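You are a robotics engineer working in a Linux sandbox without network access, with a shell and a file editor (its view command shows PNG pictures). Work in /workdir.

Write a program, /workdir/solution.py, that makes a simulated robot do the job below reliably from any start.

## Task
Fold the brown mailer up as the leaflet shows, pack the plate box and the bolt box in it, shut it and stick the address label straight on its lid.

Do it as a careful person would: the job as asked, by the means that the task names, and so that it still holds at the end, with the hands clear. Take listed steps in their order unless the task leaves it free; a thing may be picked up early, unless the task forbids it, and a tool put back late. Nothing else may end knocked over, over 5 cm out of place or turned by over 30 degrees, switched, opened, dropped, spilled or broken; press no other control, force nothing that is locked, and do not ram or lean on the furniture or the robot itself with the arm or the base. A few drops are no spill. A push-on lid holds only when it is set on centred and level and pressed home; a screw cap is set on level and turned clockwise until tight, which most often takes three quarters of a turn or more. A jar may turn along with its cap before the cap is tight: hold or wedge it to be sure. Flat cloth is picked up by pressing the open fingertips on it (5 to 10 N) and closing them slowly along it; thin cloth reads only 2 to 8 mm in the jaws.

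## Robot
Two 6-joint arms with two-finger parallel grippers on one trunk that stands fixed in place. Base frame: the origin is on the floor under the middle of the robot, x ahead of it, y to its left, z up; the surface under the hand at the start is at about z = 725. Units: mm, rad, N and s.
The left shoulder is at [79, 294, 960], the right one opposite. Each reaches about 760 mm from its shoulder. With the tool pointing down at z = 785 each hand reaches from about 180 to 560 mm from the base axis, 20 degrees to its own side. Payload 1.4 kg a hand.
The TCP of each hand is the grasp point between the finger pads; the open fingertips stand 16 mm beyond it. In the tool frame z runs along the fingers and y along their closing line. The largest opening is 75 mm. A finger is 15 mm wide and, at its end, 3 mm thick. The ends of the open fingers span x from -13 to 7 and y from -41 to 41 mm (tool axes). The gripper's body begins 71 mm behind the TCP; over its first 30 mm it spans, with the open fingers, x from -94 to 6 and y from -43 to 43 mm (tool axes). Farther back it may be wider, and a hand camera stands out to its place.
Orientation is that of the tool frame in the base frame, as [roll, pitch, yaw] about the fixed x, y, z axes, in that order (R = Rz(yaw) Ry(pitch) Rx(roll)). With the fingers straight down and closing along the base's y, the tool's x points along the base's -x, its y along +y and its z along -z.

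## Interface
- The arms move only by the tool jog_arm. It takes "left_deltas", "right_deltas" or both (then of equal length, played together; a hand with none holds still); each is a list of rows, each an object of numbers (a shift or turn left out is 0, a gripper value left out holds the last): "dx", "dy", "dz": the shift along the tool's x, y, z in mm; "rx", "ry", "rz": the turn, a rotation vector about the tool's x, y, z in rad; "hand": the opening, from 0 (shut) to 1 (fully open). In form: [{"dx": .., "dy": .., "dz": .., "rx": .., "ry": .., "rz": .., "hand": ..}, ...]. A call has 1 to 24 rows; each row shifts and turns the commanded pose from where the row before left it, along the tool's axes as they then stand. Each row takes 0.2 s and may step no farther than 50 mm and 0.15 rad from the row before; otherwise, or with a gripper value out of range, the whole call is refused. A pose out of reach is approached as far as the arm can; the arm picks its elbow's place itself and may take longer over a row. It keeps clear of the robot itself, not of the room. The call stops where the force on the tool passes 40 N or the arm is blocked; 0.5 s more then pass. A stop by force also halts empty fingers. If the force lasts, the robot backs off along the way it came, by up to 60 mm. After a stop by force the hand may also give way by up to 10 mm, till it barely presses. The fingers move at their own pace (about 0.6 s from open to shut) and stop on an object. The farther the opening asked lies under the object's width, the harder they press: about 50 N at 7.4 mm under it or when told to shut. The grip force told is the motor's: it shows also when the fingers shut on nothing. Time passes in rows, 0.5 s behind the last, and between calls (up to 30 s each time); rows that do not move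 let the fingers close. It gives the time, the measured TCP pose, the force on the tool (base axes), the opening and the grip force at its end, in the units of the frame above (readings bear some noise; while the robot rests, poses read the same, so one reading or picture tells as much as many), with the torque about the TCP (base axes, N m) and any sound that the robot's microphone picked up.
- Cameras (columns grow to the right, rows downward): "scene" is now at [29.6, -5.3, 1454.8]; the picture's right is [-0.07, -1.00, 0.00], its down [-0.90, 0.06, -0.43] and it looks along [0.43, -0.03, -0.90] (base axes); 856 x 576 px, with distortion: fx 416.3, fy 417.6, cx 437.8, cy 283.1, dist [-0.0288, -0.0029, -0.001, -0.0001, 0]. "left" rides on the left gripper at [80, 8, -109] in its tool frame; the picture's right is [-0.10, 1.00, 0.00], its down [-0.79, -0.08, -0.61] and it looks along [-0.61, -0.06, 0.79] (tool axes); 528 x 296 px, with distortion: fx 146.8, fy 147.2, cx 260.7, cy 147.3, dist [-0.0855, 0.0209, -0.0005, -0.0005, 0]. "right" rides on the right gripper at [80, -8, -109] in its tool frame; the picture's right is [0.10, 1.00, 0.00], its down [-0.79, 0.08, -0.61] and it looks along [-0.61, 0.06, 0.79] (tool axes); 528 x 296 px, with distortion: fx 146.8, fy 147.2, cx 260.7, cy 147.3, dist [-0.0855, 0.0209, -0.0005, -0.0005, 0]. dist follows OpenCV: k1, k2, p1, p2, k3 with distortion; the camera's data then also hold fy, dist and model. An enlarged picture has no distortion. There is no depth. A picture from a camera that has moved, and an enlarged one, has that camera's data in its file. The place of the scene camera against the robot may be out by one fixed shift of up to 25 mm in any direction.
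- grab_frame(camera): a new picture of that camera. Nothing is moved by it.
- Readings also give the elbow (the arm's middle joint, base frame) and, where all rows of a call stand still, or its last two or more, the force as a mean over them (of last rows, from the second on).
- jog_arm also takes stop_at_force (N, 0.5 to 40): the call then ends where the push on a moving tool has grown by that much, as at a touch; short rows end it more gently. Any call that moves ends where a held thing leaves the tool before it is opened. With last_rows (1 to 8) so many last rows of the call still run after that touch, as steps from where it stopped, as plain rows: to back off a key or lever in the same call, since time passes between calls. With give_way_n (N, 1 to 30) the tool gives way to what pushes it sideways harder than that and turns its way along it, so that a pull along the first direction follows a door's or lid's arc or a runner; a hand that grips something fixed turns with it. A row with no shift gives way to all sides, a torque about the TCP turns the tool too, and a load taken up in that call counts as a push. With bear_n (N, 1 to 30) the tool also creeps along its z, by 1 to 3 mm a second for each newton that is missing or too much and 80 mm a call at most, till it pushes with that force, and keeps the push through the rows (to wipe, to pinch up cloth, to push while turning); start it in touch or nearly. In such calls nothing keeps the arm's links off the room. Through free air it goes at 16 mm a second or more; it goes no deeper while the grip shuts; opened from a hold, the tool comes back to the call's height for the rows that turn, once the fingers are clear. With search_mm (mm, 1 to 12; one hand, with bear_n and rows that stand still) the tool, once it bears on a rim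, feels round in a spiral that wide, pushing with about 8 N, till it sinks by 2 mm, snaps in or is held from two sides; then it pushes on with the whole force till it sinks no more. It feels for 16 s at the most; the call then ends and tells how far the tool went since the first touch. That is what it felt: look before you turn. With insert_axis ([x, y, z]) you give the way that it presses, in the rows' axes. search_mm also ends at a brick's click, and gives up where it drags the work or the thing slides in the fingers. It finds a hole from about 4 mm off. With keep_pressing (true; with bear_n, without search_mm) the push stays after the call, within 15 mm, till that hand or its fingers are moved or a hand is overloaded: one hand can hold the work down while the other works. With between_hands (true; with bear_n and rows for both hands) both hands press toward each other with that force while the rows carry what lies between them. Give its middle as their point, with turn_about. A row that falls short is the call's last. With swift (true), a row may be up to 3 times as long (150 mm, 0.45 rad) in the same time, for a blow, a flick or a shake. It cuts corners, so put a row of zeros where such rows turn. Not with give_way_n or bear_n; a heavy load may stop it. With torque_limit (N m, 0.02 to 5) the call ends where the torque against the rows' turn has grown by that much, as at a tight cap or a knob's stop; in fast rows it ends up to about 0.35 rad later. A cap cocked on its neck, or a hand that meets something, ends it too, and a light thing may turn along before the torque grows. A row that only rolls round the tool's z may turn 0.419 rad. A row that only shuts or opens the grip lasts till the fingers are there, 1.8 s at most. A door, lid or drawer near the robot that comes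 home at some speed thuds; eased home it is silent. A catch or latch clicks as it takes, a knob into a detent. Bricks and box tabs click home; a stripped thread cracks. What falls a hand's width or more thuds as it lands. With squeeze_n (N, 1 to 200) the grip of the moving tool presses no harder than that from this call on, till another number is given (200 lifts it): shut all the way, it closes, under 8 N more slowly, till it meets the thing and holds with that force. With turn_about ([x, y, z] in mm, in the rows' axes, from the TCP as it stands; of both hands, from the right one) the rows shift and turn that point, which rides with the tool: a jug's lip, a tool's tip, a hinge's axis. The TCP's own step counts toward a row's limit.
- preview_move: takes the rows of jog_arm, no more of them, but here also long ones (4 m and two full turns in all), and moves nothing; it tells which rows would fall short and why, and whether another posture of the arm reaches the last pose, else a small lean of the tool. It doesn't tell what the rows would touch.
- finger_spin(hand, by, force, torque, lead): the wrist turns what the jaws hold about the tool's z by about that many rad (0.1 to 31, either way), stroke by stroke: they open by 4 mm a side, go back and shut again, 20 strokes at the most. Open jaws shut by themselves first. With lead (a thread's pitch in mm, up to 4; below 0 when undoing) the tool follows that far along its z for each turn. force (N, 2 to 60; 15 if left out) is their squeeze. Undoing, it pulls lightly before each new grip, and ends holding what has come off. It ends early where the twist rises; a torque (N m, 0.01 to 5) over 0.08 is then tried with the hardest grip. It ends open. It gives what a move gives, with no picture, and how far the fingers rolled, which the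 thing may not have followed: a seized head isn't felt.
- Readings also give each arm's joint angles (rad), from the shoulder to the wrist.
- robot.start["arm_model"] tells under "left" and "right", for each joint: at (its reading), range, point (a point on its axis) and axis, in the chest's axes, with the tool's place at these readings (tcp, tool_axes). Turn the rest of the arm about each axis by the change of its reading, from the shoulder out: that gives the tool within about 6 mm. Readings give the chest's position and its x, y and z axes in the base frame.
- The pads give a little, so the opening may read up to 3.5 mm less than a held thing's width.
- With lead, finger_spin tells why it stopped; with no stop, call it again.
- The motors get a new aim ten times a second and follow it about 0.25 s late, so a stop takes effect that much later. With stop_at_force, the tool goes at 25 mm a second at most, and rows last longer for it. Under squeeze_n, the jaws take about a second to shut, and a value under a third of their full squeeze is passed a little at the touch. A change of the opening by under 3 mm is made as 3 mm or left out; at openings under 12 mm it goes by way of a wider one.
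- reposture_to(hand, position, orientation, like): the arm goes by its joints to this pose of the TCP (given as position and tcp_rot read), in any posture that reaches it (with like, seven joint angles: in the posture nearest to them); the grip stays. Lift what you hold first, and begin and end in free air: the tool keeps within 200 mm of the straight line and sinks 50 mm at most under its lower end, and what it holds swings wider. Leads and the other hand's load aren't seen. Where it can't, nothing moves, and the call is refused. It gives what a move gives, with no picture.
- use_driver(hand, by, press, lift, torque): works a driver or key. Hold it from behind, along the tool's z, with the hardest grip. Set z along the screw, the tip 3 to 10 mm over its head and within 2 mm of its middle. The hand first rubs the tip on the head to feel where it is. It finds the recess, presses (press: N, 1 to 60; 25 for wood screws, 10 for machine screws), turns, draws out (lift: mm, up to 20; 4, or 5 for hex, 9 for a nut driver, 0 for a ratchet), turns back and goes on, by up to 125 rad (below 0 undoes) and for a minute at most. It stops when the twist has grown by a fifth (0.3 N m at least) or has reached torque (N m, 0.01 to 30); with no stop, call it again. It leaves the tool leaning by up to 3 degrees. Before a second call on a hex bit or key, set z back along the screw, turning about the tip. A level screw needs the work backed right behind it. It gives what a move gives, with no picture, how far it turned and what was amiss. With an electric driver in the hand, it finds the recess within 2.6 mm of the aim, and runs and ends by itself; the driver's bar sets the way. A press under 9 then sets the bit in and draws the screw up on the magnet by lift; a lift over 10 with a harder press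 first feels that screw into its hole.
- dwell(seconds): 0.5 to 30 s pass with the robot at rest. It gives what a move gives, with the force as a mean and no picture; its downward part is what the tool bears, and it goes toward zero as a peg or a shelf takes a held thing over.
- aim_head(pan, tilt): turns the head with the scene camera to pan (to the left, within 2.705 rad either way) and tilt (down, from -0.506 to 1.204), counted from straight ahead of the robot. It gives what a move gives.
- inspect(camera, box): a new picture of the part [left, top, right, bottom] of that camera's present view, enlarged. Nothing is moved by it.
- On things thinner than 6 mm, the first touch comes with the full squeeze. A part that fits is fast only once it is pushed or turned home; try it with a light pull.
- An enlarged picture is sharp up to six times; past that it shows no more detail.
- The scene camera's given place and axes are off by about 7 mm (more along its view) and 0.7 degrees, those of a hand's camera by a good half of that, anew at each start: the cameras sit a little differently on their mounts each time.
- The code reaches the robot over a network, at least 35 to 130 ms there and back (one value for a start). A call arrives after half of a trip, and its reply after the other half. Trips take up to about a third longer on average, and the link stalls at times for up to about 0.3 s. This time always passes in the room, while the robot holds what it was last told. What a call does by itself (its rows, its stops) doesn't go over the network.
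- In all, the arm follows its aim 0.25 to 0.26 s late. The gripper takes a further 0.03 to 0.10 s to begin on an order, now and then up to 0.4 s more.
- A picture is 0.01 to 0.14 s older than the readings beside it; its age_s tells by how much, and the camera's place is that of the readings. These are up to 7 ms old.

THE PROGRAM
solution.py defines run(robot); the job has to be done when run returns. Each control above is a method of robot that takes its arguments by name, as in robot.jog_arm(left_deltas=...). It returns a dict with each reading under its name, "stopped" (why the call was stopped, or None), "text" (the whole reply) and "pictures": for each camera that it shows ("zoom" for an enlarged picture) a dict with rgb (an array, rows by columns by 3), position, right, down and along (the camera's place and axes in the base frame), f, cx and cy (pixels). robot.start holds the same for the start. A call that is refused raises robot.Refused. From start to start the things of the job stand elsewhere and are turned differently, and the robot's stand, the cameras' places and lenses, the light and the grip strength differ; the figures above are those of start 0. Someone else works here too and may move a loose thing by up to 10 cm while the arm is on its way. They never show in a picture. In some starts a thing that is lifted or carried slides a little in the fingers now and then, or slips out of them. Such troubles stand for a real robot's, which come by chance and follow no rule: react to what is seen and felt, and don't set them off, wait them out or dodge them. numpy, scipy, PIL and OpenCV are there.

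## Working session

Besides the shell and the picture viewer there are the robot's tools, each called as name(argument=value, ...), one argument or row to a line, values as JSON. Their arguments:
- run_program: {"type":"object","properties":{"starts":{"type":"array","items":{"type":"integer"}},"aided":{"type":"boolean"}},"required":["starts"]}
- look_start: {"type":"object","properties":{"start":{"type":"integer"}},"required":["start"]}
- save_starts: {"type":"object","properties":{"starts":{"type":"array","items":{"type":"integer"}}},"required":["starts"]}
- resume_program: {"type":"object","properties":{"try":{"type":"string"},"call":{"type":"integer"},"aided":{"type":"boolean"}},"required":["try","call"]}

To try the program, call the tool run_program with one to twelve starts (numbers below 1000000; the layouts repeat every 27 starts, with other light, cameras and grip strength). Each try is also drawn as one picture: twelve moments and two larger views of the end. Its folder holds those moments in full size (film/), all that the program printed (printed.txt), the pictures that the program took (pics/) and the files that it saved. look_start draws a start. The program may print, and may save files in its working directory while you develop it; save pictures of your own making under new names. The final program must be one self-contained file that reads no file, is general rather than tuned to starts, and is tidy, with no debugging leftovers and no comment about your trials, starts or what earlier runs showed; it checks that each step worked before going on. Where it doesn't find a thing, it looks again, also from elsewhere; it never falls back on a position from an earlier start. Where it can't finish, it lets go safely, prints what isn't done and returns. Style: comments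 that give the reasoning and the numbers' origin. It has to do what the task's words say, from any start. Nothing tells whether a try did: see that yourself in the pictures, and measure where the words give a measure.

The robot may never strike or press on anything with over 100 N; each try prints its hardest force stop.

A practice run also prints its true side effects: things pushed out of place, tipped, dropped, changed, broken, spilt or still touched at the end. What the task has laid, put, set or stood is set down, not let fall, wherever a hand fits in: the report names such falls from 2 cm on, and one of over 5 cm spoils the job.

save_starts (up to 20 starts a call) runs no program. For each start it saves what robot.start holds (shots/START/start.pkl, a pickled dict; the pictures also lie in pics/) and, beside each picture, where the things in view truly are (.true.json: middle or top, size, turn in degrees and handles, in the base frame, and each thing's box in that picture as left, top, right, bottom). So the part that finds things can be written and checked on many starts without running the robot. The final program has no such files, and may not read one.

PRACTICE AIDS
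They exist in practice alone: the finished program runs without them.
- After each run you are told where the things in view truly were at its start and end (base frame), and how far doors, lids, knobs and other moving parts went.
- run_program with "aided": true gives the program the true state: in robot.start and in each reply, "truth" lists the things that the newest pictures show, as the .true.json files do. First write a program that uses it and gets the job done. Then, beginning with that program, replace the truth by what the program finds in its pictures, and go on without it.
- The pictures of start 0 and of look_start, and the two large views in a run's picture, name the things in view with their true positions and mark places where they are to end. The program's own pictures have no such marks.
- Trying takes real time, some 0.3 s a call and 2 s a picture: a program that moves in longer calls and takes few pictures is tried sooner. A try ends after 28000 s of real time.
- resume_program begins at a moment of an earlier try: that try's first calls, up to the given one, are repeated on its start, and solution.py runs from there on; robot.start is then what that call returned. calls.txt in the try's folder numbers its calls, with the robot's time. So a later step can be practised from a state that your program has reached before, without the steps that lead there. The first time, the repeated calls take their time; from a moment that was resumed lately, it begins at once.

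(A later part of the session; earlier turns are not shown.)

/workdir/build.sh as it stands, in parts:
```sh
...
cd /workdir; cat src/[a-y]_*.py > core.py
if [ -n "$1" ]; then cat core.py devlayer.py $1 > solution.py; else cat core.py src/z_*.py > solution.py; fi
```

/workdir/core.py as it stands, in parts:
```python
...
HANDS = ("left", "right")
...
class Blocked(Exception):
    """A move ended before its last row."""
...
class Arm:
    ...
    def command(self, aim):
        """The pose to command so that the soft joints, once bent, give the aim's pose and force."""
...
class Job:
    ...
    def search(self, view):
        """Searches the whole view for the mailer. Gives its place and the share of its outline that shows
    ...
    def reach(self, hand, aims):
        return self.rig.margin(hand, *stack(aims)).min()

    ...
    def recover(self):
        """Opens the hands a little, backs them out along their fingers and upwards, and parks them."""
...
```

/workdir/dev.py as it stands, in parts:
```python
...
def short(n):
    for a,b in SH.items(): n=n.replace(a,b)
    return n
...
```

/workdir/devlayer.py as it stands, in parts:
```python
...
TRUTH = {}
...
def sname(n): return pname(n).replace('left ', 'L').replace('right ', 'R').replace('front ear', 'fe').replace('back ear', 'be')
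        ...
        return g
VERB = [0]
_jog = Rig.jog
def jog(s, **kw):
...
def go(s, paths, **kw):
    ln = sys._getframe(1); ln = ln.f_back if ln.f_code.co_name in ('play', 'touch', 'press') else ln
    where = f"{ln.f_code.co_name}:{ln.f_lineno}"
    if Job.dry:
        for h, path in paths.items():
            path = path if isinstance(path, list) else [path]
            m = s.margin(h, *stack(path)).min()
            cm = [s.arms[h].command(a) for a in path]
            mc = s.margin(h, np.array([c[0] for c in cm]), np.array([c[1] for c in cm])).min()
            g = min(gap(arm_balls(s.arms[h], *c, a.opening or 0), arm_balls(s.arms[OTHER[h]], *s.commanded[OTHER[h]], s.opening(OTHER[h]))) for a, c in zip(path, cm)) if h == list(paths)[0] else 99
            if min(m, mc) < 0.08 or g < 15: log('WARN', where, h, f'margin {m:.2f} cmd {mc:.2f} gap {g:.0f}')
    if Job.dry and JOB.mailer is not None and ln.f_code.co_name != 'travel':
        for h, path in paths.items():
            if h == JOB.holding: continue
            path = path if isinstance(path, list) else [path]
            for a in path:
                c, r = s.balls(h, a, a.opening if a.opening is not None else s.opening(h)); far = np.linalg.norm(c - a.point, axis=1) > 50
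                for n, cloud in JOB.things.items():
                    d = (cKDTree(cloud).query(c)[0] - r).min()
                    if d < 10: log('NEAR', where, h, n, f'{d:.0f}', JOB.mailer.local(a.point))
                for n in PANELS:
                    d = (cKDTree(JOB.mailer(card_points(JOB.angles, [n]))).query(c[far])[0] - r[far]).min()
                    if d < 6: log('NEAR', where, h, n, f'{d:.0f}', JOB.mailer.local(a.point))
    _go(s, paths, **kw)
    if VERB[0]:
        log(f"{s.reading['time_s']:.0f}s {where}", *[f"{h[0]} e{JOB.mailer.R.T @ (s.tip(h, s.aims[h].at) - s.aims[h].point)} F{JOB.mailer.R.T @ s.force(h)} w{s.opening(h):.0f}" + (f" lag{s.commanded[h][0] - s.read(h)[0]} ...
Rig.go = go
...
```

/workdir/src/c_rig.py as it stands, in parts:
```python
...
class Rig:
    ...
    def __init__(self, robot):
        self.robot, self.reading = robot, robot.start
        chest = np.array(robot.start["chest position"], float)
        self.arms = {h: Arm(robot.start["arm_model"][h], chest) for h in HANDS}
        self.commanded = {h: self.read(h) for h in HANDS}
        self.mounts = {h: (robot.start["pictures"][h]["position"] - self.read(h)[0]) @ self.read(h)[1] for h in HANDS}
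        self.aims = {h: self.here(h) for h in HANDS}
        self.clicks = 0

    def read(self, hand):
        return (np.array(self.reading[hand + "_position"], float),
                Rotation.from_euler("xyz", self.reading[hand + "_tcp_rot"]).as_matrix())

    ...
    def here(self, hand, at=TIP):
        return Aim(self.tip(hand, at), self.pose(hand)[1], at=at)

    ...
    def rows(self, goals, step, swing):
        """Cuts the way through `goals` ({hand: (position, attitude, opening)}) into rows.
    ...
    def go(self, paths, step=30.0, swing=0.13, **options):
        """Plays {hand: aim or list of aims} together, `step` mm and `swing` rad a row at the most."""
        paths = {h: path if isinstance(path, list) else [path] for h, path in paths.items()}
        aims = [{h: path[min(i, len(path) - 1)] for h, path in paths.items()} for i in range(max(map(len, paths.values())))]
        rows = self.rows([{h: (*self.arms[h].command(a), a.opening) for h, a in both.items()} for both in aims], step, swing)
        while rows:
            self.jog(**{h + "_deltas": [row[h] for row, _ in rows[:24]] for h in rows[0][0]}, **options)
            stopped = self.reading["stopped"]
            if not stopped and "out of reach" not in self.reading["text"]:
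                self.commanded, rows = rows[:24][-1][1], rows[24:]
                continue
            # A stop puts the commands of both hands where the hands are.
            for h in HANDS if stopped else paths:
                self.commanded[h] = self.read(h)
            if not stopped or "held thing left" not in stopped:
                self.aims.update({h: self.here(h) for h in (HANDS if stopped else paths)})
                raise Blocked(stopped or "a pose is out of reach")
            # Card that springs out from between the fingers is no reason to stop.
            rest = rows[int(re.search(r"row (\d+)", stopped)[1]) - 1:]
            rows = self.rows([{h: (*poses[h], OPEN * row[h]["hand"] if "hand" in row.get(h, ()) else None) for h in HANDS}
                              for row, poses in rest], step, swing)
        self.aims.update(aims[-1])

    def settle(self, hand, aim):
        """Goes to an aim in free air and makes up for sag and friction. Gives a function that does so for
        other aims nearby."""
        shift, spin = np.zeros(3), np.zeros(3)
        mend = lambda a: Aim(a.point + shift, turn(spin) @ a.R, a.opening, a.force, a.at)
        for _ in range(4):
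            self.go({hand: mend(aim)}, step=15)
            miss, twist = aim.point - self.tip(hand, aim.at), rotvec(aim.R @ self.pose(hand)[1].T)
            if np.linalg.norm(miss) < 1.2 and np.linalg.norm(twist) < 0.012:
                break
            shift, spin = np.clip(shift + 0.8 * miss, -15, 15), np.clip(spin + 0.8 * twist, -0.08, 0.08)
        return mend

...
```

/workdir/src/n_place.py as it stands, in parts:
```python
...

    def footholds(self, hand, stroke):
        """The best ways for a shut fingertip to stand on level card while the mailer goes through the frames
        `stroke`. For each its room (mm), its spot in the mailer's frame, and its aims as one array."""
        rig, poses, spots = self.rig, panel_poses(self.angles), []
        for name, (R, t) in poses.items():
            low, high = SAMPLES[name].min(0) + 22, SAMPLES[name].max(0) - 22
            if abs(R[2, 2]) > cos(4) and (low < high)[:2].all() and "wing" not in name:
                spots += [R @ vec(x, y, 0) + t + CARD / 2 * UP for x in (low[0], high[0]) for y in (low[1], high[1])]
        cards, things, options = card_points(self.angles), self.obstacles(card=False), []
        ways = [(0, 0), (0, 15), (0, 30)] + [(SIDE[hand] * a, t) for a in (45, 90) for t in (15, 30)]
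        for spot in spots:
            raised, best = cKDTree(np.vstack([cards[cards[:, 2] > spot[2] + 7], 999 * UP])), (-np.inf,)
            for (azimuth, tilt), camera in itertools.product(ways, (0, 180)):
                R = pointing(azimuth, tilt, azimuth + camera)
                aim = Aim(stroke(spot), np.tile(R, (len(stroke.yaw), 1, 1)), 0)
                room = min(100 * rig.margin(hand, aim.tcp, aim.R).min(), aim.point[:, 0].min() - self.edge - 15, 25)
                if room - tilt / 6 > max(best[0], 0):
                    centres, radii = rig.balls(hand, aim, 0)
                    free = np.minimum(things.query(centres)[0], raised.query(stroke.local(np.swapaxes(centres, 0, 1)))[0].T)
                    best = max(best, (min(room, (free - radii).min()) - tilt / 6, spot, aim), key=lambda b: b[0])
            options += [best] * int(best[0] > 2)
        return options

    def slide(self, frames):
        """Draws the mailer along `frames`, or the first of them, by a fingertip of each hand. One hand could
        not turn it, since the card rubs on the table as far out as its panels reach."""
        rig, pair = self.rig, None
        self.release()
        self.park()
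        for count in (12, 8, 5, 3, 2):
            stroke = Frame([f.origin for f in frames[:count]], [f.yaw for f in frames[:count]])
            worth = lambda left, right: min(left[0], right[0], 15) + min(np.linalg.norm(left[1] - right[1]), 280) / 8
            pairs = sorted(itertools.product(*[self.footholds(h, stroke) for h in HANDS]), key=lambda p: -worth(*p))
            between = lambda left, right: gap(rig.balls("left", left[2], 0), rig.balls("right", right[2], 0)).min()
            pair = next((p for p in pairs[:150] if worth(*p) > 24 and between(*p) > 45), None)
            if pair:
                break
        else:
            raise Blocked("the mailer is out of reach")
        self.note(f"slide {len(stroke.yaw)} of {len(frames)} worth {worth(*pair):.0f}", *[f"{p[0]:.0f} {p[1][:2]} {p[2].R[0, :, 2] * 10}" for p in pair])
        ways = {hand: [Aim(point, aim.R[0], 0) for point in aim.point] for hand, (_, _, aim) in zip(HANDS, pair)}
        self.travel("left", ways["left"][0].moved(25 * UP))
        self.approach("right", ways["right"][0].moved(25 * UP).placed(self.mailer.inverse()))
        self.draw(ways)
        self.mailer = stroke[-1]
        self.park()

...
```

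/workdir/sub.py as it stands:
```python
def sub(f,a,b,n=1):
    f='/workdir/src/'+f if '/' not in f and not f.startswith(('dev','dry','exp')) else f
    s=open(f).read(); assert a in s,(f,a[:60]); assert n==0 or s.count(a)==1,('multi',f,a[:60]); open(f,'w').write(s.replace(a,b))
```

```bash
cd /workdir && for s in 5 7 10 19 17; do echo "=== $s"; cat runs/107_start$s/marks.txt | tr '\n' ';' | cut -c1-900; echo; awk '/left side wall/{f=1} f{print; n++} n>14{exit}' runs/107_start$s/log.txt | grep -v travel | cut -c1-220; done
```

```text
=== 5
left_side_come_off_the 74;right_side_come_off_th 100;front_wall_come_off_th 145;front_wall_stand 171;lid_come_off_the_table 212;back_wall_stand 238;left_back_ear_folded_i 357;left_front_ear_folded_ 372;back_wall_has_sunk 383;front_wall_has_sunk 391;left_side_wall_locked 400;right_back_ear_folded_ 446;right_front_ear_folded 458;right_side_wall_locked 470;plate_box_packed 513;bolt_box_packed 597;left_wing_folded_in 636;right_wing_folded_in 661;tuck_folded 696;lid_shut 707;label_on_the_lid 727;label_pressed_on 753;

== 812s left side wall locked
   holder right free 8 apart 24 at [ 88. -10.   3.] z [ -2.   0. -10.] x [10. -0. -2.]
   approach 0.77
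   look share 0.85 moved [-0. -0.] 0.0
      true/seen | err [-3. -8.] -1.3
878s heard: click, click
   look share 0.88 moved [5. 3.] -0.3
      true/seen back=87/88 front=87/87 Lbe=90/102! Linner=97/97 Louter=90/90 Ltop=84/82 | err [-2. -8.] -1.6
   arrange from [434.  64.] -76 worth [-68.] to [430. 180.] -90 worth 26
   route cost 20 space 60
   look share 0.90 moved [7. 0.] 0.5
      true/seen Lbe=90/102! | err [-1. -7.] -1.5
=== 7
left_side_come_off_the 79;right_side_come_off_th 145;front_wall_come_off_th 170;front_wall_stand 195;lid_come_off_the_table 218;back_wall_stand 243;left_back_ear_folded_i 315;left_front_ear_folded_ 331;back_wall_has_sunk 342;front_wall_has_sunk 349;left_side_wall_locked 358;right_back_ear_folded_ 404;right_front_ear_folded 416;right_side_wall_locked 428;plate_box_packed 461;bolt_box_packed 494;left_wing_folded_in 537;right_wing_folded_in 562;tuck_folded 599;lid_shut 610;label_on_the_lid 630;label_pressed_on 676;

== 782s left side wall locked
   holder right free 18 apart 17 at [ 59. -25.   3.] z [  0.   2. -10.] x [ -0. -10.  -2.]
   approach 0.90
   look share 0.89 moved [-0. -0.] -0.0
      true/seen | err [-9.  4.] 0.4
846s heard: click, click
   look share 0.92 moved [7. 5.] -0.7
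      true/seen back=88/88 front=88/88 Lbe=90/94 Lfe=90/94 Linner=96/97 Louter=90/90 Ltop=84/82 Lwing=9/10 | err [-9.  5.] -0.3
   arrange from [457.  78.] -83 worth [-69.] to [400. 120.] -90 worth 26
   route cost 12 space 60
   look share 0.85 moved [12.  8.] 0.5
      true/seen | err [-12.   5.] 0.5
=== 10
left_side_come_off_the 73;right_side_come_off_th 99;front_wall_come_off_th 125;front_wall_stand 167;lid_come_off_the_table 207;back_wall_stand 285;left_back_ear_folded_i 328;left_front_ear_folded_ 343;back_wall_has_sunk 354;front_wall_has_sunk 361;left_side_wall_locked 372;right_back_ear_folded_ 419;right_front_ear_folded 430;right_side_wall_locked 442;plate_box_packed 481;bolt_box_packed 531;left_wing_folded_in 557;right_wing_folded_in 570;tuck_folded 603;lid_shut 614;

== 808s left side wall locked
   holder right free 9 apart 24 at [ 59. -50.   3.] z [ -0.  -0. -10.] x [ -0. -10.   0.]
   approach 0.86
   look share 0.88 moved [-0. -0.] -0.0
      true/seen | err [-5.  7.] 0.5
   look share 0.84 moved [ 6. -1.] -1.3
      true/seen back=83/83 front=83/83 Lbe=90/94 Linner=111/97! Louter=90/90 Ltop=69/82! Lwing=12/14 | err [-4.  8.] 0.2
   arrange from [437.  33.] -90 worth [-64.] to [400. 120.] -90 worth 26
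   route cost 16 space 60
   look share 0.83 moved [13. -2.] 0.0
      true/seen Linner=114/97! Ltop=66/82! | err [-5.  7.] 0.0
   arranged [398. 107.] -90 worth [25.]
=== 19
left_side_come_off_the 74;right_side_come_off_th 100;front_wall_come_off_th 126;front_wall_stand 169;lid_come_off_the_table 209;back_wall_stand 268;left_back_ear_folded_i 328;left_front_ear_folded_ 343;back_wall_has_sunk 354;left_side_wall_locked 364;right_back_ear_folded_ 410;right_front_ear_folded 421;right_side_wall_locked 432;plate_box_packed 469;bolt_box_packed 543;left_wing_folded_in 584;right_wing_folded_in 609;tuck_folded 644;lid_shut 655;lid_stay_shut 677;label_on_the_lid 690;

== 762s left side wall locked
   holder right free 3 apart 46 at [88.  9.  3.] z [-4.  0. -9.] x [-9.  0.  4.]
   approach 0.78
   look share 0.77 moved [-0. -0.] -0.0
      true/seen front=72/102! | err [-12.   1.] 0.6
   look share 0.87 moved [9. 3.] -1.0
      true/seen back=82/83 front=82/82 Lbe=90/101! Linner=121/97! Louter=90/90 Ltop=58/82! Lwing=5/5 | err [-10.   0.] -0.4
   arrange from [394. -99.] -93 worth [12.] to [430. -80.] -106 worth 26
   route cost 8 space 60
   look share 0.83 moved [ 8. -4.] 0.5
      true/seen Lbe=90/101! Linner=120/97! Ltop=60/82! | err [-11.   2.] 0.5
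   arranged [424. -87.] -106 worth [24.]
=== 17
left_side_come_off_the 75;right_side_come_off_th 117;front_wall_come_off_th 143;front_wall_stand 169;lid_come_off_the_table 209;back_wall_stand 267;left_back_ear_folded_i 326;left_front_ear_folded_ 341;back_wall_has_sunk 352;front_wall_has_sunk 359;left_wing_is_in_the_wa 368;left_side_wall_locked 380;right_back_ear_folded_ 458;right_front_ear_folded 470;back_wall_has_sunk 481;

== 792s left side wall locked
   holder right free 18 apart 24 at [88.  0.  3.] z [ -2.   0. -10.] x [10. -0. -2.]
   approach 0.84
   look share 0.83 moved [-0. -0.] -0.0
      true/seen | err [ 6. -1.] 0.5
828s stopped in row 3 (right hand): the force on the tool passed its limit at 40 N (the readings are from after the stop); the commanded pose is now the measured one
   BLOCKED the left side wall is not locked: stopped in row 3 (right hand): the force on the tool passed its limit at 40 N (the readings are from after the stop); the commanded pose is now the measured one
   look share 0.86 moved [8. 5.] -0.9
      true/seen Lbe=87/90 Linner=63/57 Louter=51/51 Lwing=15/17 | err [ 6. -0.] -0.4
== 840s left side wall locked RETRY
```

```bash
cd /workdir && for s in 0 3 10 5; do echo "=== $s"; awk '/lid come off/{f=1} /back wall stand/{exit} f{print; n++} n>34{exit}' runs/107_start$s/log.txt | grep -v travel | sed 's/\. / /g; s/  */ /g; s/(the readings are from after the stop); the commanded pose is now the measured one//' | grep -v BLOCKED | cut -c1-170; done; cat dev.py | head -30; tail -5 runs/107_start10/calls.txt | cut -c1-300
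```

```text
=== 0
== 426s lid come off the table
 arrange from [456 10.] -93 worth [-171.] to [385 20.] -114 worth 26
 route cost 16 space 13
 slide 5 of 5 worth 50 20 [-75 147.] [ 5 0 -9.] 20 [149 -41.] [ 0 0 -10.]
 approach 0.84
458s right hand out of reach, approached as far as the arm can: row 2 (row 2: the arm would meet the robot's body; short by 5.0 mm and 0.017 rad)
462s right hand out of reach, approached as far as the arm can: row 1 (row 1: the arm would meet the robot's body; short by 11.0 mm and 0.035 rad)
 look share 0.07 moved [ 21 -20.] 4.9
 true/seen Rfe=-6/-0 | err [ 72 -16.] 19.9
 search 0.74 [363 9 725.] -109
 look share 0.93 moved [1 2.] 0.1
 true/seen | err [2 1.] -0.4
 arranged [365 7.] -108 worth [22.]
 holder right free 25 apart 16 at [58 0 3.] z [-4 -2 -9.] x [-8 -5 4.]
 approach 0.69
494s stopped in row 2 (left hand): the force on the tool passed its limit at 40 N 
 look share 0.93 moved [-11 2.] 0.4
 true/seen | err [2 1.] -0.0
== 508s lid come off the table RETRY
 arranged [371 17.] -108 worth [21.]
 holder right free 25 apart 14 at [58 0 3.] z [-4 -2 -9.] x [-8 -5 4.]
 approach 0.69
=== 3
== 769s lid come off the table
 arrange from [407 -0.] 277 worth [13.] to [340 0.] -98 worth 26
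 route cost 20 space 18
 slide 5 of 5 worth 50 20 [-75 221.] [ 5 0 -9.] 21 [ 86 -40.] [ 0 0 -10.]
 approach 0.87
802s right hand out of reach, approached as far as the arm can: row 1 (row 1: the arm would meet the robot's body; short by 5.0 mm and 0.017 rad)
806s right hand out of reach, approached as far as the arm can: row 1 (row 1: the arm would meet the robot's body; short by 8.0 mm and 0.035 rad)
 look share 0.07 moved [3 5.] 1.3
 true/seen | err [92 1.] 13.5
 search 0.80 [316 -6 725.] 265
 look share 0.80 moved [-0 4.] -0.0
 true/seen | err [ 1 -2.] 0.4
 arranged [321 -6.] 265 worth [25.]
 holder right free 29 apart 27 at [74 0 3.] z [ -2 -1 -10.] x [-8 -5 2.]
 approach 0.91
838s stopped in row 4 (left hand): the force on the tool passed its limit at 40 N 
 look share 0.92 moved [-2 1.] 0.1
 true/seen | err [ 1 -2.] -0.5
== 851s lid come off the table RETRY
 arranged [322 -4.] 265 worth [24.]
 holder right free 29 apart 27 at [74 0 3.] z [ -2 -1 -10.] x [-8 -5 2.]
 approach 0.87
=== 10
== 404s lid come off the table
 arranged [439 39.] -90 worth [26.]
 holder right free 29 apart 25 at [74 0 3.] z [ -2 -1 -10.] x [-8 -5 2.]
 approach 0.88
 look share 0.91 moved [-0 -0.] 0.2
 true/seen | err [-5 7.] 0.3
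== 473s lid come off the table RETRY
 arranged [439 39.] -90 worth [26.]
 holder right free 29 apart 26 at [74 0 3.] z [ -2 -1 -10.] x [-8 -5 2.]
 approach 0.86
 look share 0.90 moved [-0 -0.] 0.2
 true/seen | err [-5 6.] 0.4
== 536s lid come off the table RETRY
 arranged [439 39.] -90 worth [26.]
 holder right free 26 apart 12 at [74 0 3.] z [ -0 -0 -10.] x [-9 -5 0.]
 approach 0.87
 look share 0.90 moved [-0 -0.] 0.1
 true/seen | err [-6 6.] 0.5
=== 5
== 395s lid come off the table
 arranged [424 97.] -79 worth [24.]
 holder right free 26 apart 19 at [74 0 3.] z [ -0 -0 -10.] x [-9 -5 0.]
 approach 0.88
 look share 0.93 moved [ 0 -0.] 0.1
 true/seen Lwing=22/19 | err [-2 -7.] -0.9
import numpy as np, cv2, json, os, pickle
from scipy.spatial.transform import Rotation as Ro
np.set_printoptions(precision=1,suppress=True,linewidth=200)
A=np.array
def log(*a):
    with open('log.txt','a') as f: print(*a,file=f)
def unit(v): v=A(v,float); return v/np.linalg.norm(v)
def rot(v): return Ro.from_rotvec(v).as_matrix()
def rv(R): return Ro.from_matrix(R).as_rotvec()
def Rz(d): return rot([0,0,np.radians(d)])
def Rx(d): return rot([np.radians(d),0,0])
def Ry(d): return rot([0,np.radians(d),0])
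DOWN=np.diag([-1.,1,-1])
def frame(z,x):
    z=unit(z); x=A(x,float); x=unit(x-z*(x@z)); return np.column_stack([x,np.cross(z,x),z])
def pose(r,h): return A(r[h+'_position']), Ro.from_euler('xyz',r[h+'_tcp_rot']).as_matrix()
J=[0,1,3,4,5,6]
class Kin:
    def __init__(s,m,chest=(0,0,960)):
        s.at=A(m['at'])[J]; s.rng=A(m['range'])[J]; s.pt=A(m['point'])[J]+chest
        s.ax=A([unit(m['axis'][j]) for j in J]); s.p0=A(m['tcp'])+chest
        u,_,v=np.linalg.svd(A(m['tool_axes']).T); s.R0=u@v
    def chain(s,q):
        R=np.eye(3); t=np.zeros(3); pts=[];axs=[]
        for i in range(6):
            pts.append(R@s.pt[i]+t); axs.append(R@s.ax[i])
            Q=cv2.Rodrigues(s.ax[i]*(q[i]-s.at[i]))[0]
            t=R@(s.pt[i]-Q@s.pt[i])+t; R=R@Q
        return R@s.p0+t,R@s.R0,A(pts),A(axs)
    def fk(s,q): return s.chain(q)[:2]
718 1499.0 s inspect
719 1499.7 s grab_frame
720 1500.4 s inspect
721 1501.2 s grab_frame
722 1501.4 s inspect
```

```bash
cd /workdir && ls runs/107_start3 | grep -v '^look' | tr '\n' ' '; echo; cat runs/107_start3/printed.txt | head -20; awk '/lid come off/{exit} {print}' runs/107_start3/log.txt | sed 's/\. / /g; s/  */ /g; s/(the readings are from after the stop); the commanded pose is now the measured one//' | grep -v 'travel.*attempt 0 ' | cut -c1-150 | tail -75
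```

```text
calls.txt film film.png front_wall_come_off_th.pkl front_wall_stand.pkl left_side_come_off_the.pkl lid_come_off_the_table.pkl log.txt marks.txt pics printed.txt right_side_come_off_th.pkl solution.py strip0.jpg 
 arrange from [351 72.] 253 worth [ 7 -276 -23 -297.] to [340 40.] -106 worth 23
 route cost 17 space 4
 slide 4 of 4 worth 50 25 [-86 -40.] [ 0 0 -10.] 22 [ 75 221.] [ 3 0 -10.]
 approach 0.92
 slid miss [-25 -8 0.] bias [-25 -21 0.] miss [-42 -31 0.] bias [-25 -25 0.]
 travel right attempt 3 lack 0 need 20
 look share 0.90 moved [-30 12.] 3.5
 true/seen | err [ 2 -1.] -0.5
 arrange from [360 66.] 258 worth [ 3 -301 -50 -315.] to [340 40.] -106 worth 23
 route cost 17 space 3
 slide 4 of 4 worth 50 25 [-86 -40.] [ 0 0 -10.] 20 [ 75 221.] [ 5 0 -9.]
 approach 0.93
 slid miss [-29 -1 0.] bias [-25 -5 0.] miss [-54 -16 0.] bias [-25 -25 0.]
357s stopped in row 6 (right hand): the force on the tool passed its limit at 44 N 
 BLOCKED arrange: stopped in row 6 (right hand): the force on the tool passed its limit at 44 N 
 look share 0.90 moved [-3 -1.] 4.1
 true/seen | err [ 2 -1.] -0.4
 arrange from [360 69.] 262 worth [ 0 -316 -86 -320.] to [340 40.] -106 worth 23
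 route cost 23 space 2
 slide 4 of 4 worth 50 25 [-86 -40.] [ 0 0 -10.] 20 [ 75 221.] [ 5 0 -9.]
 approach 0.93
 slid miss [-3 1 0.] bias [-4 1 0.] miss [-3 -3 0.] bias [ -6 -11 0.]
 look share 0.93 moved [-10 10.] 5.9
 true/seen | err [ 1 -1.] -0.1
 arranged [352 47.] 260 worth [ 15 -320 -89 -320.]
 holder right free 166 apart 25 at [55 17 3.] z [ -0 -0 -10.] x [-5 -9 0.]
 approach 0.91
 look share 0.95 moved [-0 0.] 0.0
 true/seen Linner=19/19 | err [ 1 -1.] -0.1
== 450s right side come off th
 sight bolt box [545 219 734.] 21.0 share 1.00 local [-203 160 9.] -59.0
 arrange from [352 47.] 260 worth [-134 -171 -278 -225.] to [385 -40.] -74 worth 24
 route cost 16 space 21
 slide 6 of 6 worth 50 25 [-86 -40.] [ 0 0 -10.] 21 [199 -37.] [ 0 3 -10.]
 approach 0.95
 slid miss [-0 -5 0.] bias [ -1 -11 0.] miss [18 -3 0.] bias [25 -7 0.]
 look share 0.92 moved [-27 -9.] -8.9
 true/seen | err [ 2 -3.] 0.1
 arranged [369 -17.] 277 worth [ 22 -320 -87 -320.]
 holder left free 73 apart 28 at [-65 0 3.] z [ 0 -0 -10.] x [ 5 -9 0.]
 approach 0.92
 look share 0.93 moved [-1 -0.] -0.0
 true/seen Rinner=16/17 | err [ 1 -2.] 0.0
== 536s front wall come off th
 arrange from [368 -16.] 277 worth [-72 -23.] to [400 0.] -82 worth 22
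 route cost 8 space 20
 slide 4 of 4 worth 50 22 [ -84 -102.] [ 0 -3 -10.] 20 [ 75 147.] [ 5 0 -9.]
 approach 0.93
 slid miss [ 2 3 -0.] bias [6 8 0.] miss [18 8 0.] bias [25 17 0.]
 look share 0.92 moved [ 5 -13.] -0.5
 true/seen | err [ 2 -2.] -0.5
 arranged [388 -7.] 277 worth [-27 17.]
 holder left free 56 apart 15 at [-65 0 3.] z [ 1 -2 -10.] x [ 5 -8 2.]
 approach 0.90
 look share 0.96 moved [ 0 -2.] 0.0
 true/seen | err [ 0 -2.] -0.5
== 628s front wall come off th RETRY
 arranged [386 -7.] 278 worth [-31 15.]
 holder left free 50 apart 15 at [-65 0 3.] z [ 1 -2 -10.] x [ 5 -8 2.]
 approach 0.95
 look share 0.95 moved [-0 2.] 0.2
 true/seen | err [ 1 -1.] -0.3
== 684s front wall stand
 arrange from [388 -6.] 278 worth [-128 -14.] to [415 0.] -82 worth 21
 route cost 8 space 20
 slide 4 of 4 worth 50 22 [-75 147.] [ 3 0 -10.] 25 [149 -41.] [ 0 0 -10.]
 approach 0.94
 slid miss [4 2 0.] bias [15 5 0.] miss [11 3 0.] bias [25 9 0.]
 look share 0.96 moved [-0 -8.] -0.9
 true/seen | err [ 2 -2.] 0.1
 arranged [407 -1.] 277 worth [-69 19.]
 holder left free 29 apart 29 at [-31 25 3.] z [ -0 -0 -10.] x [ -0 -10 0.]
 approach 0.93
 look share 0.90 moved [-0 1.] 0.1
 true/seen | err [ 2 -1.] 0.2
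```

```bash
cd /workdir; sed 's/\. / /g; s/  */ /g; s/(the readings are from after the stop); the commanded pose is now the measured one//' runs/107_start3/log.txt | grep -v 'travel.*attempt 0 ' | cut -c1-150 | head -32; echo ...; sed 's/\. / /g; s/  */ /g; s/(the readings are from after the stop); the commanded pose is now the measured one//' runs/107_start3/log.txt | grep -v 'travel.*attempt 0 ' | cut -c1-150 | awk '/lid come off the table RETRY/{f=1} f' | head -40
```

```text
 search 0.48 [313 -25 725.] 140
 search 0.68 [312 -24 725.] 140
 sight plate box [342 357 735.] 11.3 share 1.00 local [ 220 -313 10.] 50.9
 sight bolt box [546 188 735.] 17.7 share 1.00 local [ -45 -313 10.] 57.3
 sight label [ 312 -414 800.] -114.4 share 0.77 local [-249 300 75.] -74.8
 search 0.69 [311 -23 725.] 140
 calibrated misses [25 23 13 35 14 25 18 29 10 28 11 57 47 9 24 12 22 0.] scene 0.75 [ 1 9 -19.] [ 5 -2 7 -29 16 2 -46 -12 17 -5 -28 -1 1 1 1 -4 3 0 2
 look share 0.74 moved [-0 0.] 0.0
 true/seen | err [ 2 -1.] -0.3
 sight bolt box [546 193 734.] 17.8 share 1.00 local [ -44 -306 9.] 57.1
 sight label [ 315 -398 800.] -114.4 share 0.97 local [-239 298 75.] -75.1
== 127s left side come off the
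 arrange from [319 -16.] 141 worth [-320 -320 -320 -320.] to [355 0.] -98 worth 22
 route cost 106 space 15
 slide 12 of 15 worth 49 22 [ -84 -102.] [ 0 -3 -10.] 14 [-75 221.] [ 0 3 -10.]
 approach 0.72
 slid miss [-6 -2 0.] bias [-12 -4 0.] miss [-2 18 0.] bias [ 2 25 0.]
 look share 0.07 moved [27 -7.] -1.4
 true/seen | err [-46 -35.] 32.6
 search 0.85 [328 29 725.] 202
 look share 0.83 moved [0 2.] -0.1
 true/seen | err [ 1 -1.] -0.4
 arrange from [328 28.] 202 worth [ 4 -161 4 -320.] to [355 0.] -98 worth 22
 route cost 155 space 3
 slide 9 of 9 worth 50 25 [-86 -40.] [ 0 0 -10.] 20 [ 75 221.] [ 3 0 -10.]
 approach 0.81
213s right hand out of reach, approached as far as the arm can: row 6 (row 6: the arm can't take that pose from this posture; short by 6.0 mm and 0.0 
 BLOCKED arrange: a pose is out of reach
 look share 0.05 moved [-10 -1.] -0.5
 true/seen | err [ 0 -1.] -46.0
 search 0.88 [340 33 725.] 247
 look share 0.90 moved [ 1 -1.] -0.0
...
== 851s lid come off the table RETRY
 arranged [322 -4.] 265 worth [24.]
 holder right free 29 apart 27 at [74 0 3.] z [ -2 -1 -10.] x [-8 -5 2.]
 approach 0.87
 look share 0.91 moved [0 0.] 0.0
 true/seen | err [ 2 -2.] -0.5
== 911s lid come off the table RETRY
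 arranged [322 -4.] 266 worth [24.]
 holder right free 29 apart 27 at [74 0 3.] z [ -2 -1 -10.] x [-8 -5 2.]
 approach 0.88
 look share 0.93 moved [-0 0.] 0.0
 true/seen | err [ 1 -2.] -0.5
== 970s lid come off the table RETRY
 arranged [322 -4.] 266 worth [24.]
 holder right free 29 apart 27 at [74 0 3.] z [ -2 -1 -10.] x [-8 -5 2.]
 approach 0.89
 look share 0.91 moved [-0 0.] 0.0
 true/seen | err [ 1 -2.] -0.5
CRASH GiveUp('the lid does not come off the table') run:2603 fold_walls:2355 ensure:2309
SNAP 11 1028s crash: Linner=18 Rinner=16 | [321.0, -2.0, 726.0] yaw -94 tilt 0 | plate [-363 -4 9.] -74.0 t0 | bolt [-239 207 8.] -65.0 t0 | addre [39
END real 1123s cpu 93s sim 1028s calls 502
```

```bash
cd /workdir
python3 - <<'EOF'
from sub import sub
sub('c_rig.py', '''            stopped = self.reading["stopped"]
            if not stopped and "out of reach" not in self.reading["text"]:
                self.commanded, rows = rows[:24][-1][1], rows[24:]
                continue
            # A stop puts the commands of both hands where the hands are.
            for h in HANDS if stopped else paths:
                self.commanded[h] = self.read(h)
            if not stopped or "held thing left" not in stopped:
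                self.aims.update({h: self.here(h) for h in (HANDS if stopped else paths)})
                raise Blocked(stopped or "a pose is out of reach")
''', '''            stopped, short = self.reading["stopped"], re.search(r"out of reach.*?row (\\d+)", self.reading["text"])
            if not stopped and not short:
                self.commanded, rows = rows[:24][-1][1], rows[24:]
                continue
            # A stop puts the commands of both hands where the hands are. A row that falls short is the
            # call's last, and leaves its command unknown by up to that row's length till `reset` is called.
            self.commanded = {h: self.read(h) for h in HANDS} if stopped else rows[int(short[1]) - 1][1]
            if not stopped or "held thing left" not in stopped:
                self.aims, self.adrift = {h: self.here(h) for h in HANDS}, not stopped
                raise Blocked(stopped or "a pose is out of reach")
''')
sub('c_rig.py', '''        self.clicks = 0

''', '''        self.clicks, self.adrift = 0, False

''')
sub('c_rig.py', '''    def settle(self, hand, aim):''', '''    def reset(self, hand):
        """Gives a hand in free air its present pose as its command."""
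        self.commanded[hand], self.aims[hand] = self.read(hand), self.here(hand)
        try:
            self.reading = self.robot.reposture_to(hand=hand, position=self.reading[hand + "_position"], orientation=self.reading[hand + "_tcp_rot"],
                                                   like=self.reading[hand + "_joint angles"])
        except self.robot.Refused as reason:
            raise Blocked(reason) from None

    def settle(self, hand, aim):''')
s=open('devlayer.py').read()
s=s.replace('''    if VERB[0]:
        log(f"{s.reading''','''    if not Job.dry:
        vlog(f"{s.reading''')
s=s.replace('''if VERB[0] > 1 else '') for h in paths if h != JOB.holding])''','''if VERB[0] > 1 else '') for h in HANDS if h in paths or h == JOB.holding], moved())''')
s=s.replace('''VERB = [0]
''','''VERB = [0]; SEEN = {}
def vlog(*a):
    with open('verbose.txt', 'a') as f: print(re.sub(r' +', ' ', ' '.join(map(str, a)).replace('. ', ' ').replace('.]', ']').replace('[ ', '[')), file=f)
def log(*a): dev.log(*a); vlog(*a)
def moved():
    out = [f"{sname(n)}={t['now']:.0f}" for n, t in sorted(TRUTH.items()) if 'now' in t and abs(t['now'] - SEEN.get(n, 0)) > 1.5 and not SEEN.update({n: t['now']})]
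    t = TRUTH.get('brown mailer')
    if t:
        v = np.r_[t['centre'], 2 * t['yaw']]
        if np.abs(v - SEEN.get('m', 0)).max() > 2.5: SEEN['m'] = v; out.append(f"M{np.array(t['centre'])}{t['yaw']:.0f}")
    return '| ' + ' '.join(out) if out else ''
''')
open('devlayer.py','w').write(s)
EOF
grep -n "reposture\|def set\|class " dry.py | head; sed -n 1,200p src/p_pack.py
```

```text
4:class Fake:
5:    class Refused(Exception): pass
11:    def set(s,c,w):

    # ------------------------------------------------------------ packing

    def remember(self, name, block):
        """Notes where a thing is. What lies in or on the mailer is in nothing's way."""
        self.blocks[name] = block
        self.things.pop(name, None)
        if not self.contains(block):
            self.things[name] = block.points()
            if name == "label":
                self.things["feeder"] = Block(block(0, FEEDER_BEHIND, -FEEDER[2] / 2), block.R, FEEDER).points()

    def contains(self, block):
        return (np.abs(self.mailer.local(block.centre)[:2]) < (100, 60)).all()

    def sight(self, names):
        """Looks for the named things with the scene camera. Gives those that it does not show."""
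        missing, card = [], Card(self.mailer, self.angles)
        view = self.view("scene", hidden_by=card) if names else None
        for name in names:
            block = locate_thing(view, name, self.table + FEEDER[2] * (name == "label"))
            if block is None:
                missing.append(name)
                continue
            if self.contains(block):
                # There it lies on the mailer's floor or lid, and so elsewhere on the same line of sight.
                z = self.table + (LABEL_SPOT[2] if name == "label" else CARD + block.size[2] / 2)
                block = Block(view.on_level(view.project(block.centre), z)[0], block.R, block.size)
            block, matched, _ = fit_block(self.view("scene", block.points(), card), name, block, (5, 5, 0, 0, 0, 3), (6, 4, 3, 2, 2))
            if name not in self.blocks or np.linalg.norm(block.centre - self.blocks[name].centre) > 4:
                self.note(f"sight {name} {block.centre} {block.yaw:.1f} share {matched:.2f} local {self.mailer.local(block.centre)} {wrap(2 * (block.yaw - self.mailer.yaw)) / 2:.1f}")
            self.remember(name, block)
        return missing

    def survey(self, names):
        """Finds the named things, moving the arms out of the camera's way as need be."""
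        for aside in (400, 120, 560):
            for hand in {"right" if name == "label" else "left" for name in names} - {self.holding}:
                self.travel(hand, self.home(hand, aside))
            names = self.sight(names)
            if not names:
                return
        raise GiveUp(f"the {names[0]} is not to be seen")

    def shove(self, name, shift):
        """Draws a box along by a fingertip on its top."""
        block = self.blocks[name]
        cloud, top = self.things.pop(name, None), block(0, 0, block.size[2] / 2)
        tree, parts = self.obstacles(), np.linspace(0, 1, int(np.linalg.norm(shift) / 25) + 2)
        way = lambda R, parts: [Aim(top + part * shift, R, 0, at=fingertip(R, UP, -2)) for part in parts]

        def room(R):
            aims = way(R, (0, 1))
            aims += [aims[0].moved(45 * UP), aims[1].moved(30 * UP)]
            return min(100 * self.reach("left", aims), self.clearance("left", aims, tree).min() + 8, 20) - 15 * R[2, 2]
        aims = way(max(ATTITUDES[ATTITUDES[:, 2, 2] < -0.6], key=room), parts)
        self.note(f"shove {name} {shift} room {room(aims[0].R):.0f}")
        if cloud is not None:
            self.things[name] = cloud
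        self.travel("left", aims[0].moved(45 * UP))
        self.draw({"left": aims})
        self.remember(name, Block(block.centre + shift, block.R, block.size))

    def fetch(self, name):
        """Draws a box that cannot be gripped where it lies to a free place, about 400 mm from the arm's foot."""
        cloud, centre = self.things.pop(name), self.blocks[name].centre
        tree, self.things[name] = self.obstacles(), cloud

        def worth(shift):
            free = [min(tree.query(cloud[::3] + part * shift)[0].min(), 60) for part in (0.1, 0.3, 0.5, 0.7, 1)]
            off = abs(np.linalg.norm((centre + shift - self.rig.arms["left"].foot)[:2]) - 400)
            return 10 * min(*free, 15) + 2 * free[-1] - off - 5 * max(self.edge + 15 - cloud[:, 0].min() - shift[0], 0)
        self.shove(name, max((length * vec(cos(a), sin(a), 0) for length in (50, 90, 130) for a in range(0, 360, 20)), key=worth))

    def choose_grip(self, name):
        """The left hand's grip (an aim in the box's own axes) and the box's turn in the mailer that leave
        most room, and the room that the grip has on the table."""
        block, best, cloud = self.blocks[name], (-np.inf,), self.things.pop(name)
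        tree, way = self.obstacles(), lowering(name)
        for lean, end, along in itertools.product(range(-40, 41, 10), (0, 180), (-20, -10, 0, 10, 20)):
            grip = box_grip(name, lean, end, along)
            picks = [grip.placed(block).moved(up * UP) for up in (0, 60)]
            room = min(self.clearance("left", picks, tree, table=False).min(), 100 * self.reach("left", picks))
            for flip in (0, 180):
                puts = [grip.placed(Block(place.centre, place.R @ yawed(flip), place.size)).moved(0, block.size[1] + 4) for place in way]
                rooms = room, self.room("left", puts, ("lid", "tuck", "left wing", "right wing")), 4 * self.room("left", puts, PANELS) + 20
                score = sum(min(r, 25) + 4 * min(r - 10, 0) for r in rooms) - 0.2 * abs(along) - 0.15 * abs(lean)
                if score > best[0]:
                    best = score, grip, yawed(flip), room, rooms, (lean, end, along, flip)
        self.note("grip", name, best[5], np.array(best[4]))
        self.things[name] = cloud
        return best[1:4]

    def pick(self, name):
        """Grips the box where it lies. Gives it as a block in the tool's frame, and its turn in the mailer."""
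        rig, fetched = self.rig, 0
        for _ in range(6):
            self.survey([name])
            if self.contains(self.blocks[name]):
                raise Blocked(f"the {name} is in the mailer")
            block, (grip, flip, room) = self.blocks[name], self.choose_grip(name)
            if room < 8 - 4 * fetched:
                self.fetch(name)
                fetched += 1
                continue
            self.travel("left", grip.placed(block).moved(50 * UP))
            mend = rig.settle("left", grip.placed(block).moved(50 * UP))
            view = self.view("left")
            seen, matched, _ = fit_block(view, name, block, (8, 8, 0, 0, 0, 4))
            self.note(f"hover {(seen.centre - block.centre) * 10} {seen.yaw - block.yaw:.1f} share {matched:.2f}")
            self.seen_block(view, seen)
            # Otherwise it has been moved since the scene camera saw it.
            if matched > 0.7:
                break
        else:
            raise Blocked(f"the {name} cannot be gripped")
        rig.go({"left": [mend(grip.placed(seen).moved(up * UP)) for up in (20, 0)]}, step=10)
        rig.go({"left": [rig.aims["left"].moved(0, 0)] * 6}, squeeze_n=20)
        self.trace("gripped", "left")
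        p, R = rig.pose("left")
        held = Block((seen.centre - p) @ R * (1, 0, 1), grip.R.T, seen.size)
        self.check_grip(held)
        del self.things[name]
        return held, flip

    def check_grip(self, held):
        # The pads give, so the opening reads up to 3.5 mm less than the box's width (task sheet).
        if abs(self.rig.opening("left") - held.size[1] + 1) > 5:
            raise Blocked("the box is not between the fingers")

    def put_in(self, name, held, flip):
        rig, way = self.rig, lowering(name)
        carrying = lambda place: Aim(place.centre, place.R @ flip @ held.R.T, 0, at=held.centre)
        rig.go({"left": rig.aims["left"].moved(30 * UP)}, step=10)
        self.check_grip(held)
        self.carry("left", held, carrying(way[0]).moved(15 * UP))
        self.check_grip(held)
        # It may have slid and turned between the fingers.
        p, R = rig.pose("left")
        view = self.view("left")
        seen, matched, _ = fit_block(view, name, Block(p + R @ held.centre, R @ held.R, held.size), (12, 1, 4, 1, 6, 1), (20, 12, 8, 5, 3, 2, 2))
        self.note(f"held {held.centre * 10} {(seen.centre - p) @ R * 10} {np.degrees(rotvec(held.R.T @ R.T @ seen.R))} share {matched:.2f}")
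        self.seen_block(view, seen)
        if matched > 0.7:
            held = Block((held.centre + ((seen.centre - p) @ R - held.centre) * 0.8) * (1, 0, 1), R.T @ seen.R, held.size)
        aims = [carrying(place).placed(self.mailer) for place in way]
        mend = rig.settle("left", aims[1])
        rig.go({"left": [mend(aim) for aim in aims[2:]]}, step=5)
        self.check_grip(held)
        self.trace(f"down {self.mailer.local(rig.tip('left', held.centre))}", "left")
        rig.go({"left": [rig.aims["left"].moved(0, held.size[1] + 6)] * 3}, squeeze_n=200)
        last = rig.aims["left"]
        rig.go({"left": [last.moved(25 * last.R @ held.R[:, 2]), mend(aims[0]).moved(0, last.opening)]}, step=10)
        self.packed.add(name)

    def pack(self, name):
        rig, way = self.rig, lowering(name)
        self.arrange(*[{"left": [box_grip(name, lean, end, 0).placed(place) for place in way[::2]]} for lean in (-20, 0, 20) for end in (0, 180)])
        if self.contains(self.blocks[name]):
            self.hold_front()
            self.shove(name, self.mailer(way[-1].centre * (1, 1.2, 0)) - self.blocks[name](0, 0, 0) * (1 - UP) - self.table * UP)
            self.packed.add(name)
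            return
        self.release()
        held, flip = self.pick(name)
        origin = rig.aims["left"]
        try:
            self.put_in(name, held, flip)
        except Blocked:
            # A box that is still in the hand goes back to where it lay.
            if abs(rig.opening("left") - held.size[1] + 1) < 4:
                rig.go({"left": rig.here("left").moved(50 * UP)}, step=10)
                self.carry("left", held, origin.moved(30 * UP).placed(self.mailer.inverse()))
                rig.go({"left": origin}, step=8)
            raise

    def stowed(self, name):
        """Whether the box lies in the mailer, clear of where wings, tuck and second box have to go."""
        if self.sight([name]) or self.dry:
            # The walls may hide it; then it counts that it was let go inside.
            return name in self.packed
        points = self.mailer.local(self.blocks[name].points())
        return np.abs(points[:, 0]).max() < 94 and points[:, 1].max() < 66 and points[:, 1].min() > (5 if name == "plate box" else -54)

    def carry(self, hand, held, goal):
        self.rig.arms[hand].load = np.array([(*p, 5) for p in held.points(20)])
        try:
            self.approach(hand, goal)
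        finally:
            self.rig.arms[hand].load = np.zeros((0, 4))

    def seen_block(self, view, block):
        pass
```

```bash
cd /workdir && grep -n "adrift\|def reset" src/*.py && grep -n "vlog" devlayer.py | head -5 && cat dry.py && python3 - <<'EOF'
import re
s=open('/workdir/src/n_place.py').read()
print(s[s.index('    def footholds'):s.index('    def slide')][:300])
EOF
```

```text
src/c_rig.py:15:        self.clicks, self.adrift = 0, False
src/c_rig.py:90:                self.aims, self.adrift = {h: self.here(h) for h in HANDS}, not stopped
src/c_rig.py:98:    def reset(self, hand):
28:def vlog(*a):
30:def log(*a): dev.log(*a); vlog(*a)
71:        vlog(f"{s.reading['time_s']:.0f}s {where}", *[f"{h[0]} e{JOB.mailer.R.T @ (s.tip(h, s.aims[h].at) - s.aims[h].point)} F{JOB.mailer.R.T @ s.force(h)} w{s.opening(h):.0f}" + (f" lag{s.commanded[h][0] - s.read(h)[0]}{np.degrees(rotvec(s.commanded[h][1] @ s.read(h)[1].T))} q{np.degrees(s.reading[h + '_joint angles'])}" if VERB[0] > 1 else '') for h in HANDS if h in paths or h == JOB.holding], moved())
import sys,glob,runpy,os,time
sys.path.insert(0,'/workdir')
from dev import *
class Fake:
    class Refused(Exception): pass
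    def __init__(s,n):
        s.start=pickle.load(open(f'/workdir/shots/{n}/start.pkl','rb'))
        T={t['name']:t for f in glob.glob(f'/workdir/shots/{n}/pics/*.true.json') for t in json.load(open(f))['things']}
        s.start['truth']=list(T.values()); s.r=dict(s.start); s.r.pop('truth')
        s.c={h:pose(s.r,h) for h in('left','right')}; s.n=0; s.r['text']=''; s.rows=0
    def set(s,c,w):
        s.c=dict(c)
        for h in w: s.r[h+'_gripper_width']=w[h]
    def jog_arm(s,**kw):
        s.n+=1
        for h in s.c:
            for i,w in enumerate(kw.get(h+'_deltas',[])):
                p,R=s.c[h]; d=A([w.get(a,0) for a in('dx','dy','dz')]); v=A([w.get(a,0) for a in('rx','ry','rz')])
                assert np.linalg.norm(d)<=50 and np.linalg.norm(v)<=.15
                s.c[h]=p+R@d,R@rot(v); s.r['time_s']+=.2
                if 'hand' in w: s.r[h+'_gripper_width']=75*w['hand']
            p=s.c[h][0].copy(); s.r[h+'_position']=list(p); s.r[h+'_tcp_rot']=list(Ro.from_matrix(s.c[h][1]).as_euler('xyz'))
        s.r['time_s']+=.6
        s.sq=kw.get('squeeze_n',getattr(s,'sq',0))
        if s.sq==20: s.r['left_gripper_width']=47
        return dict(s.r)
    def grab_frame(s,camera): return dict(pictures=s.start['pictures'])
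    def inspect(s,camera,box): return dict(s.r,pictures={'zoom':s.start['pictures'][camera]})
    def dwell(s,seconds): s.r['time_s']+=seconds; return dict(s.r)
    def aim_head(s,**k): return dict(s.r)
D='/workdir/tmp/dry'+sys.argv[1]; os.makedirs(D,exist_ok=True); os.chdir(D); os.system('rm -f *'); os.environ['DRY']='1'
f=Fake(int(sys.argv[1])); t=time.time()
try: runpy.run_path(os.environ.get('SOL','/workdir/solution.py'))['run'](f); print('dry ok',f.n,'calls',round(f.r['time_s']),'s; cpu',round(time.time()-t,1))
finally:
    import re
    pat=sys.argv[2] if len(sys.argv)>2 else 'WARN|holder|attempt [0-9][0-9]'; near={}
    for l in open('log.txt'):
        if not re.search(pat,l): continue
        m=re.match(r'NEAR (\w+):(\d+) (\w+) (.*?) (-?\d+) \[',l)
        if m: k=(m[1],m[3],m[4]); near[k]=min(near.get(k,(99,0)),(int(m[5]),int(m[2])))
        else: print(l.rstrip()[:170])
    for k,v in near.items(): print('NEAR',*k,*v)
    def footholds(self, hand, stroke):
        """The best ways for a shut fingertip to stand on level card while the mailer goes through the frames
        `stroke`. For each its room (mm), its spot in the mailer's frame, and its aims as one array."""
        rig, poses, spots = self.rig, panel_pos
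```

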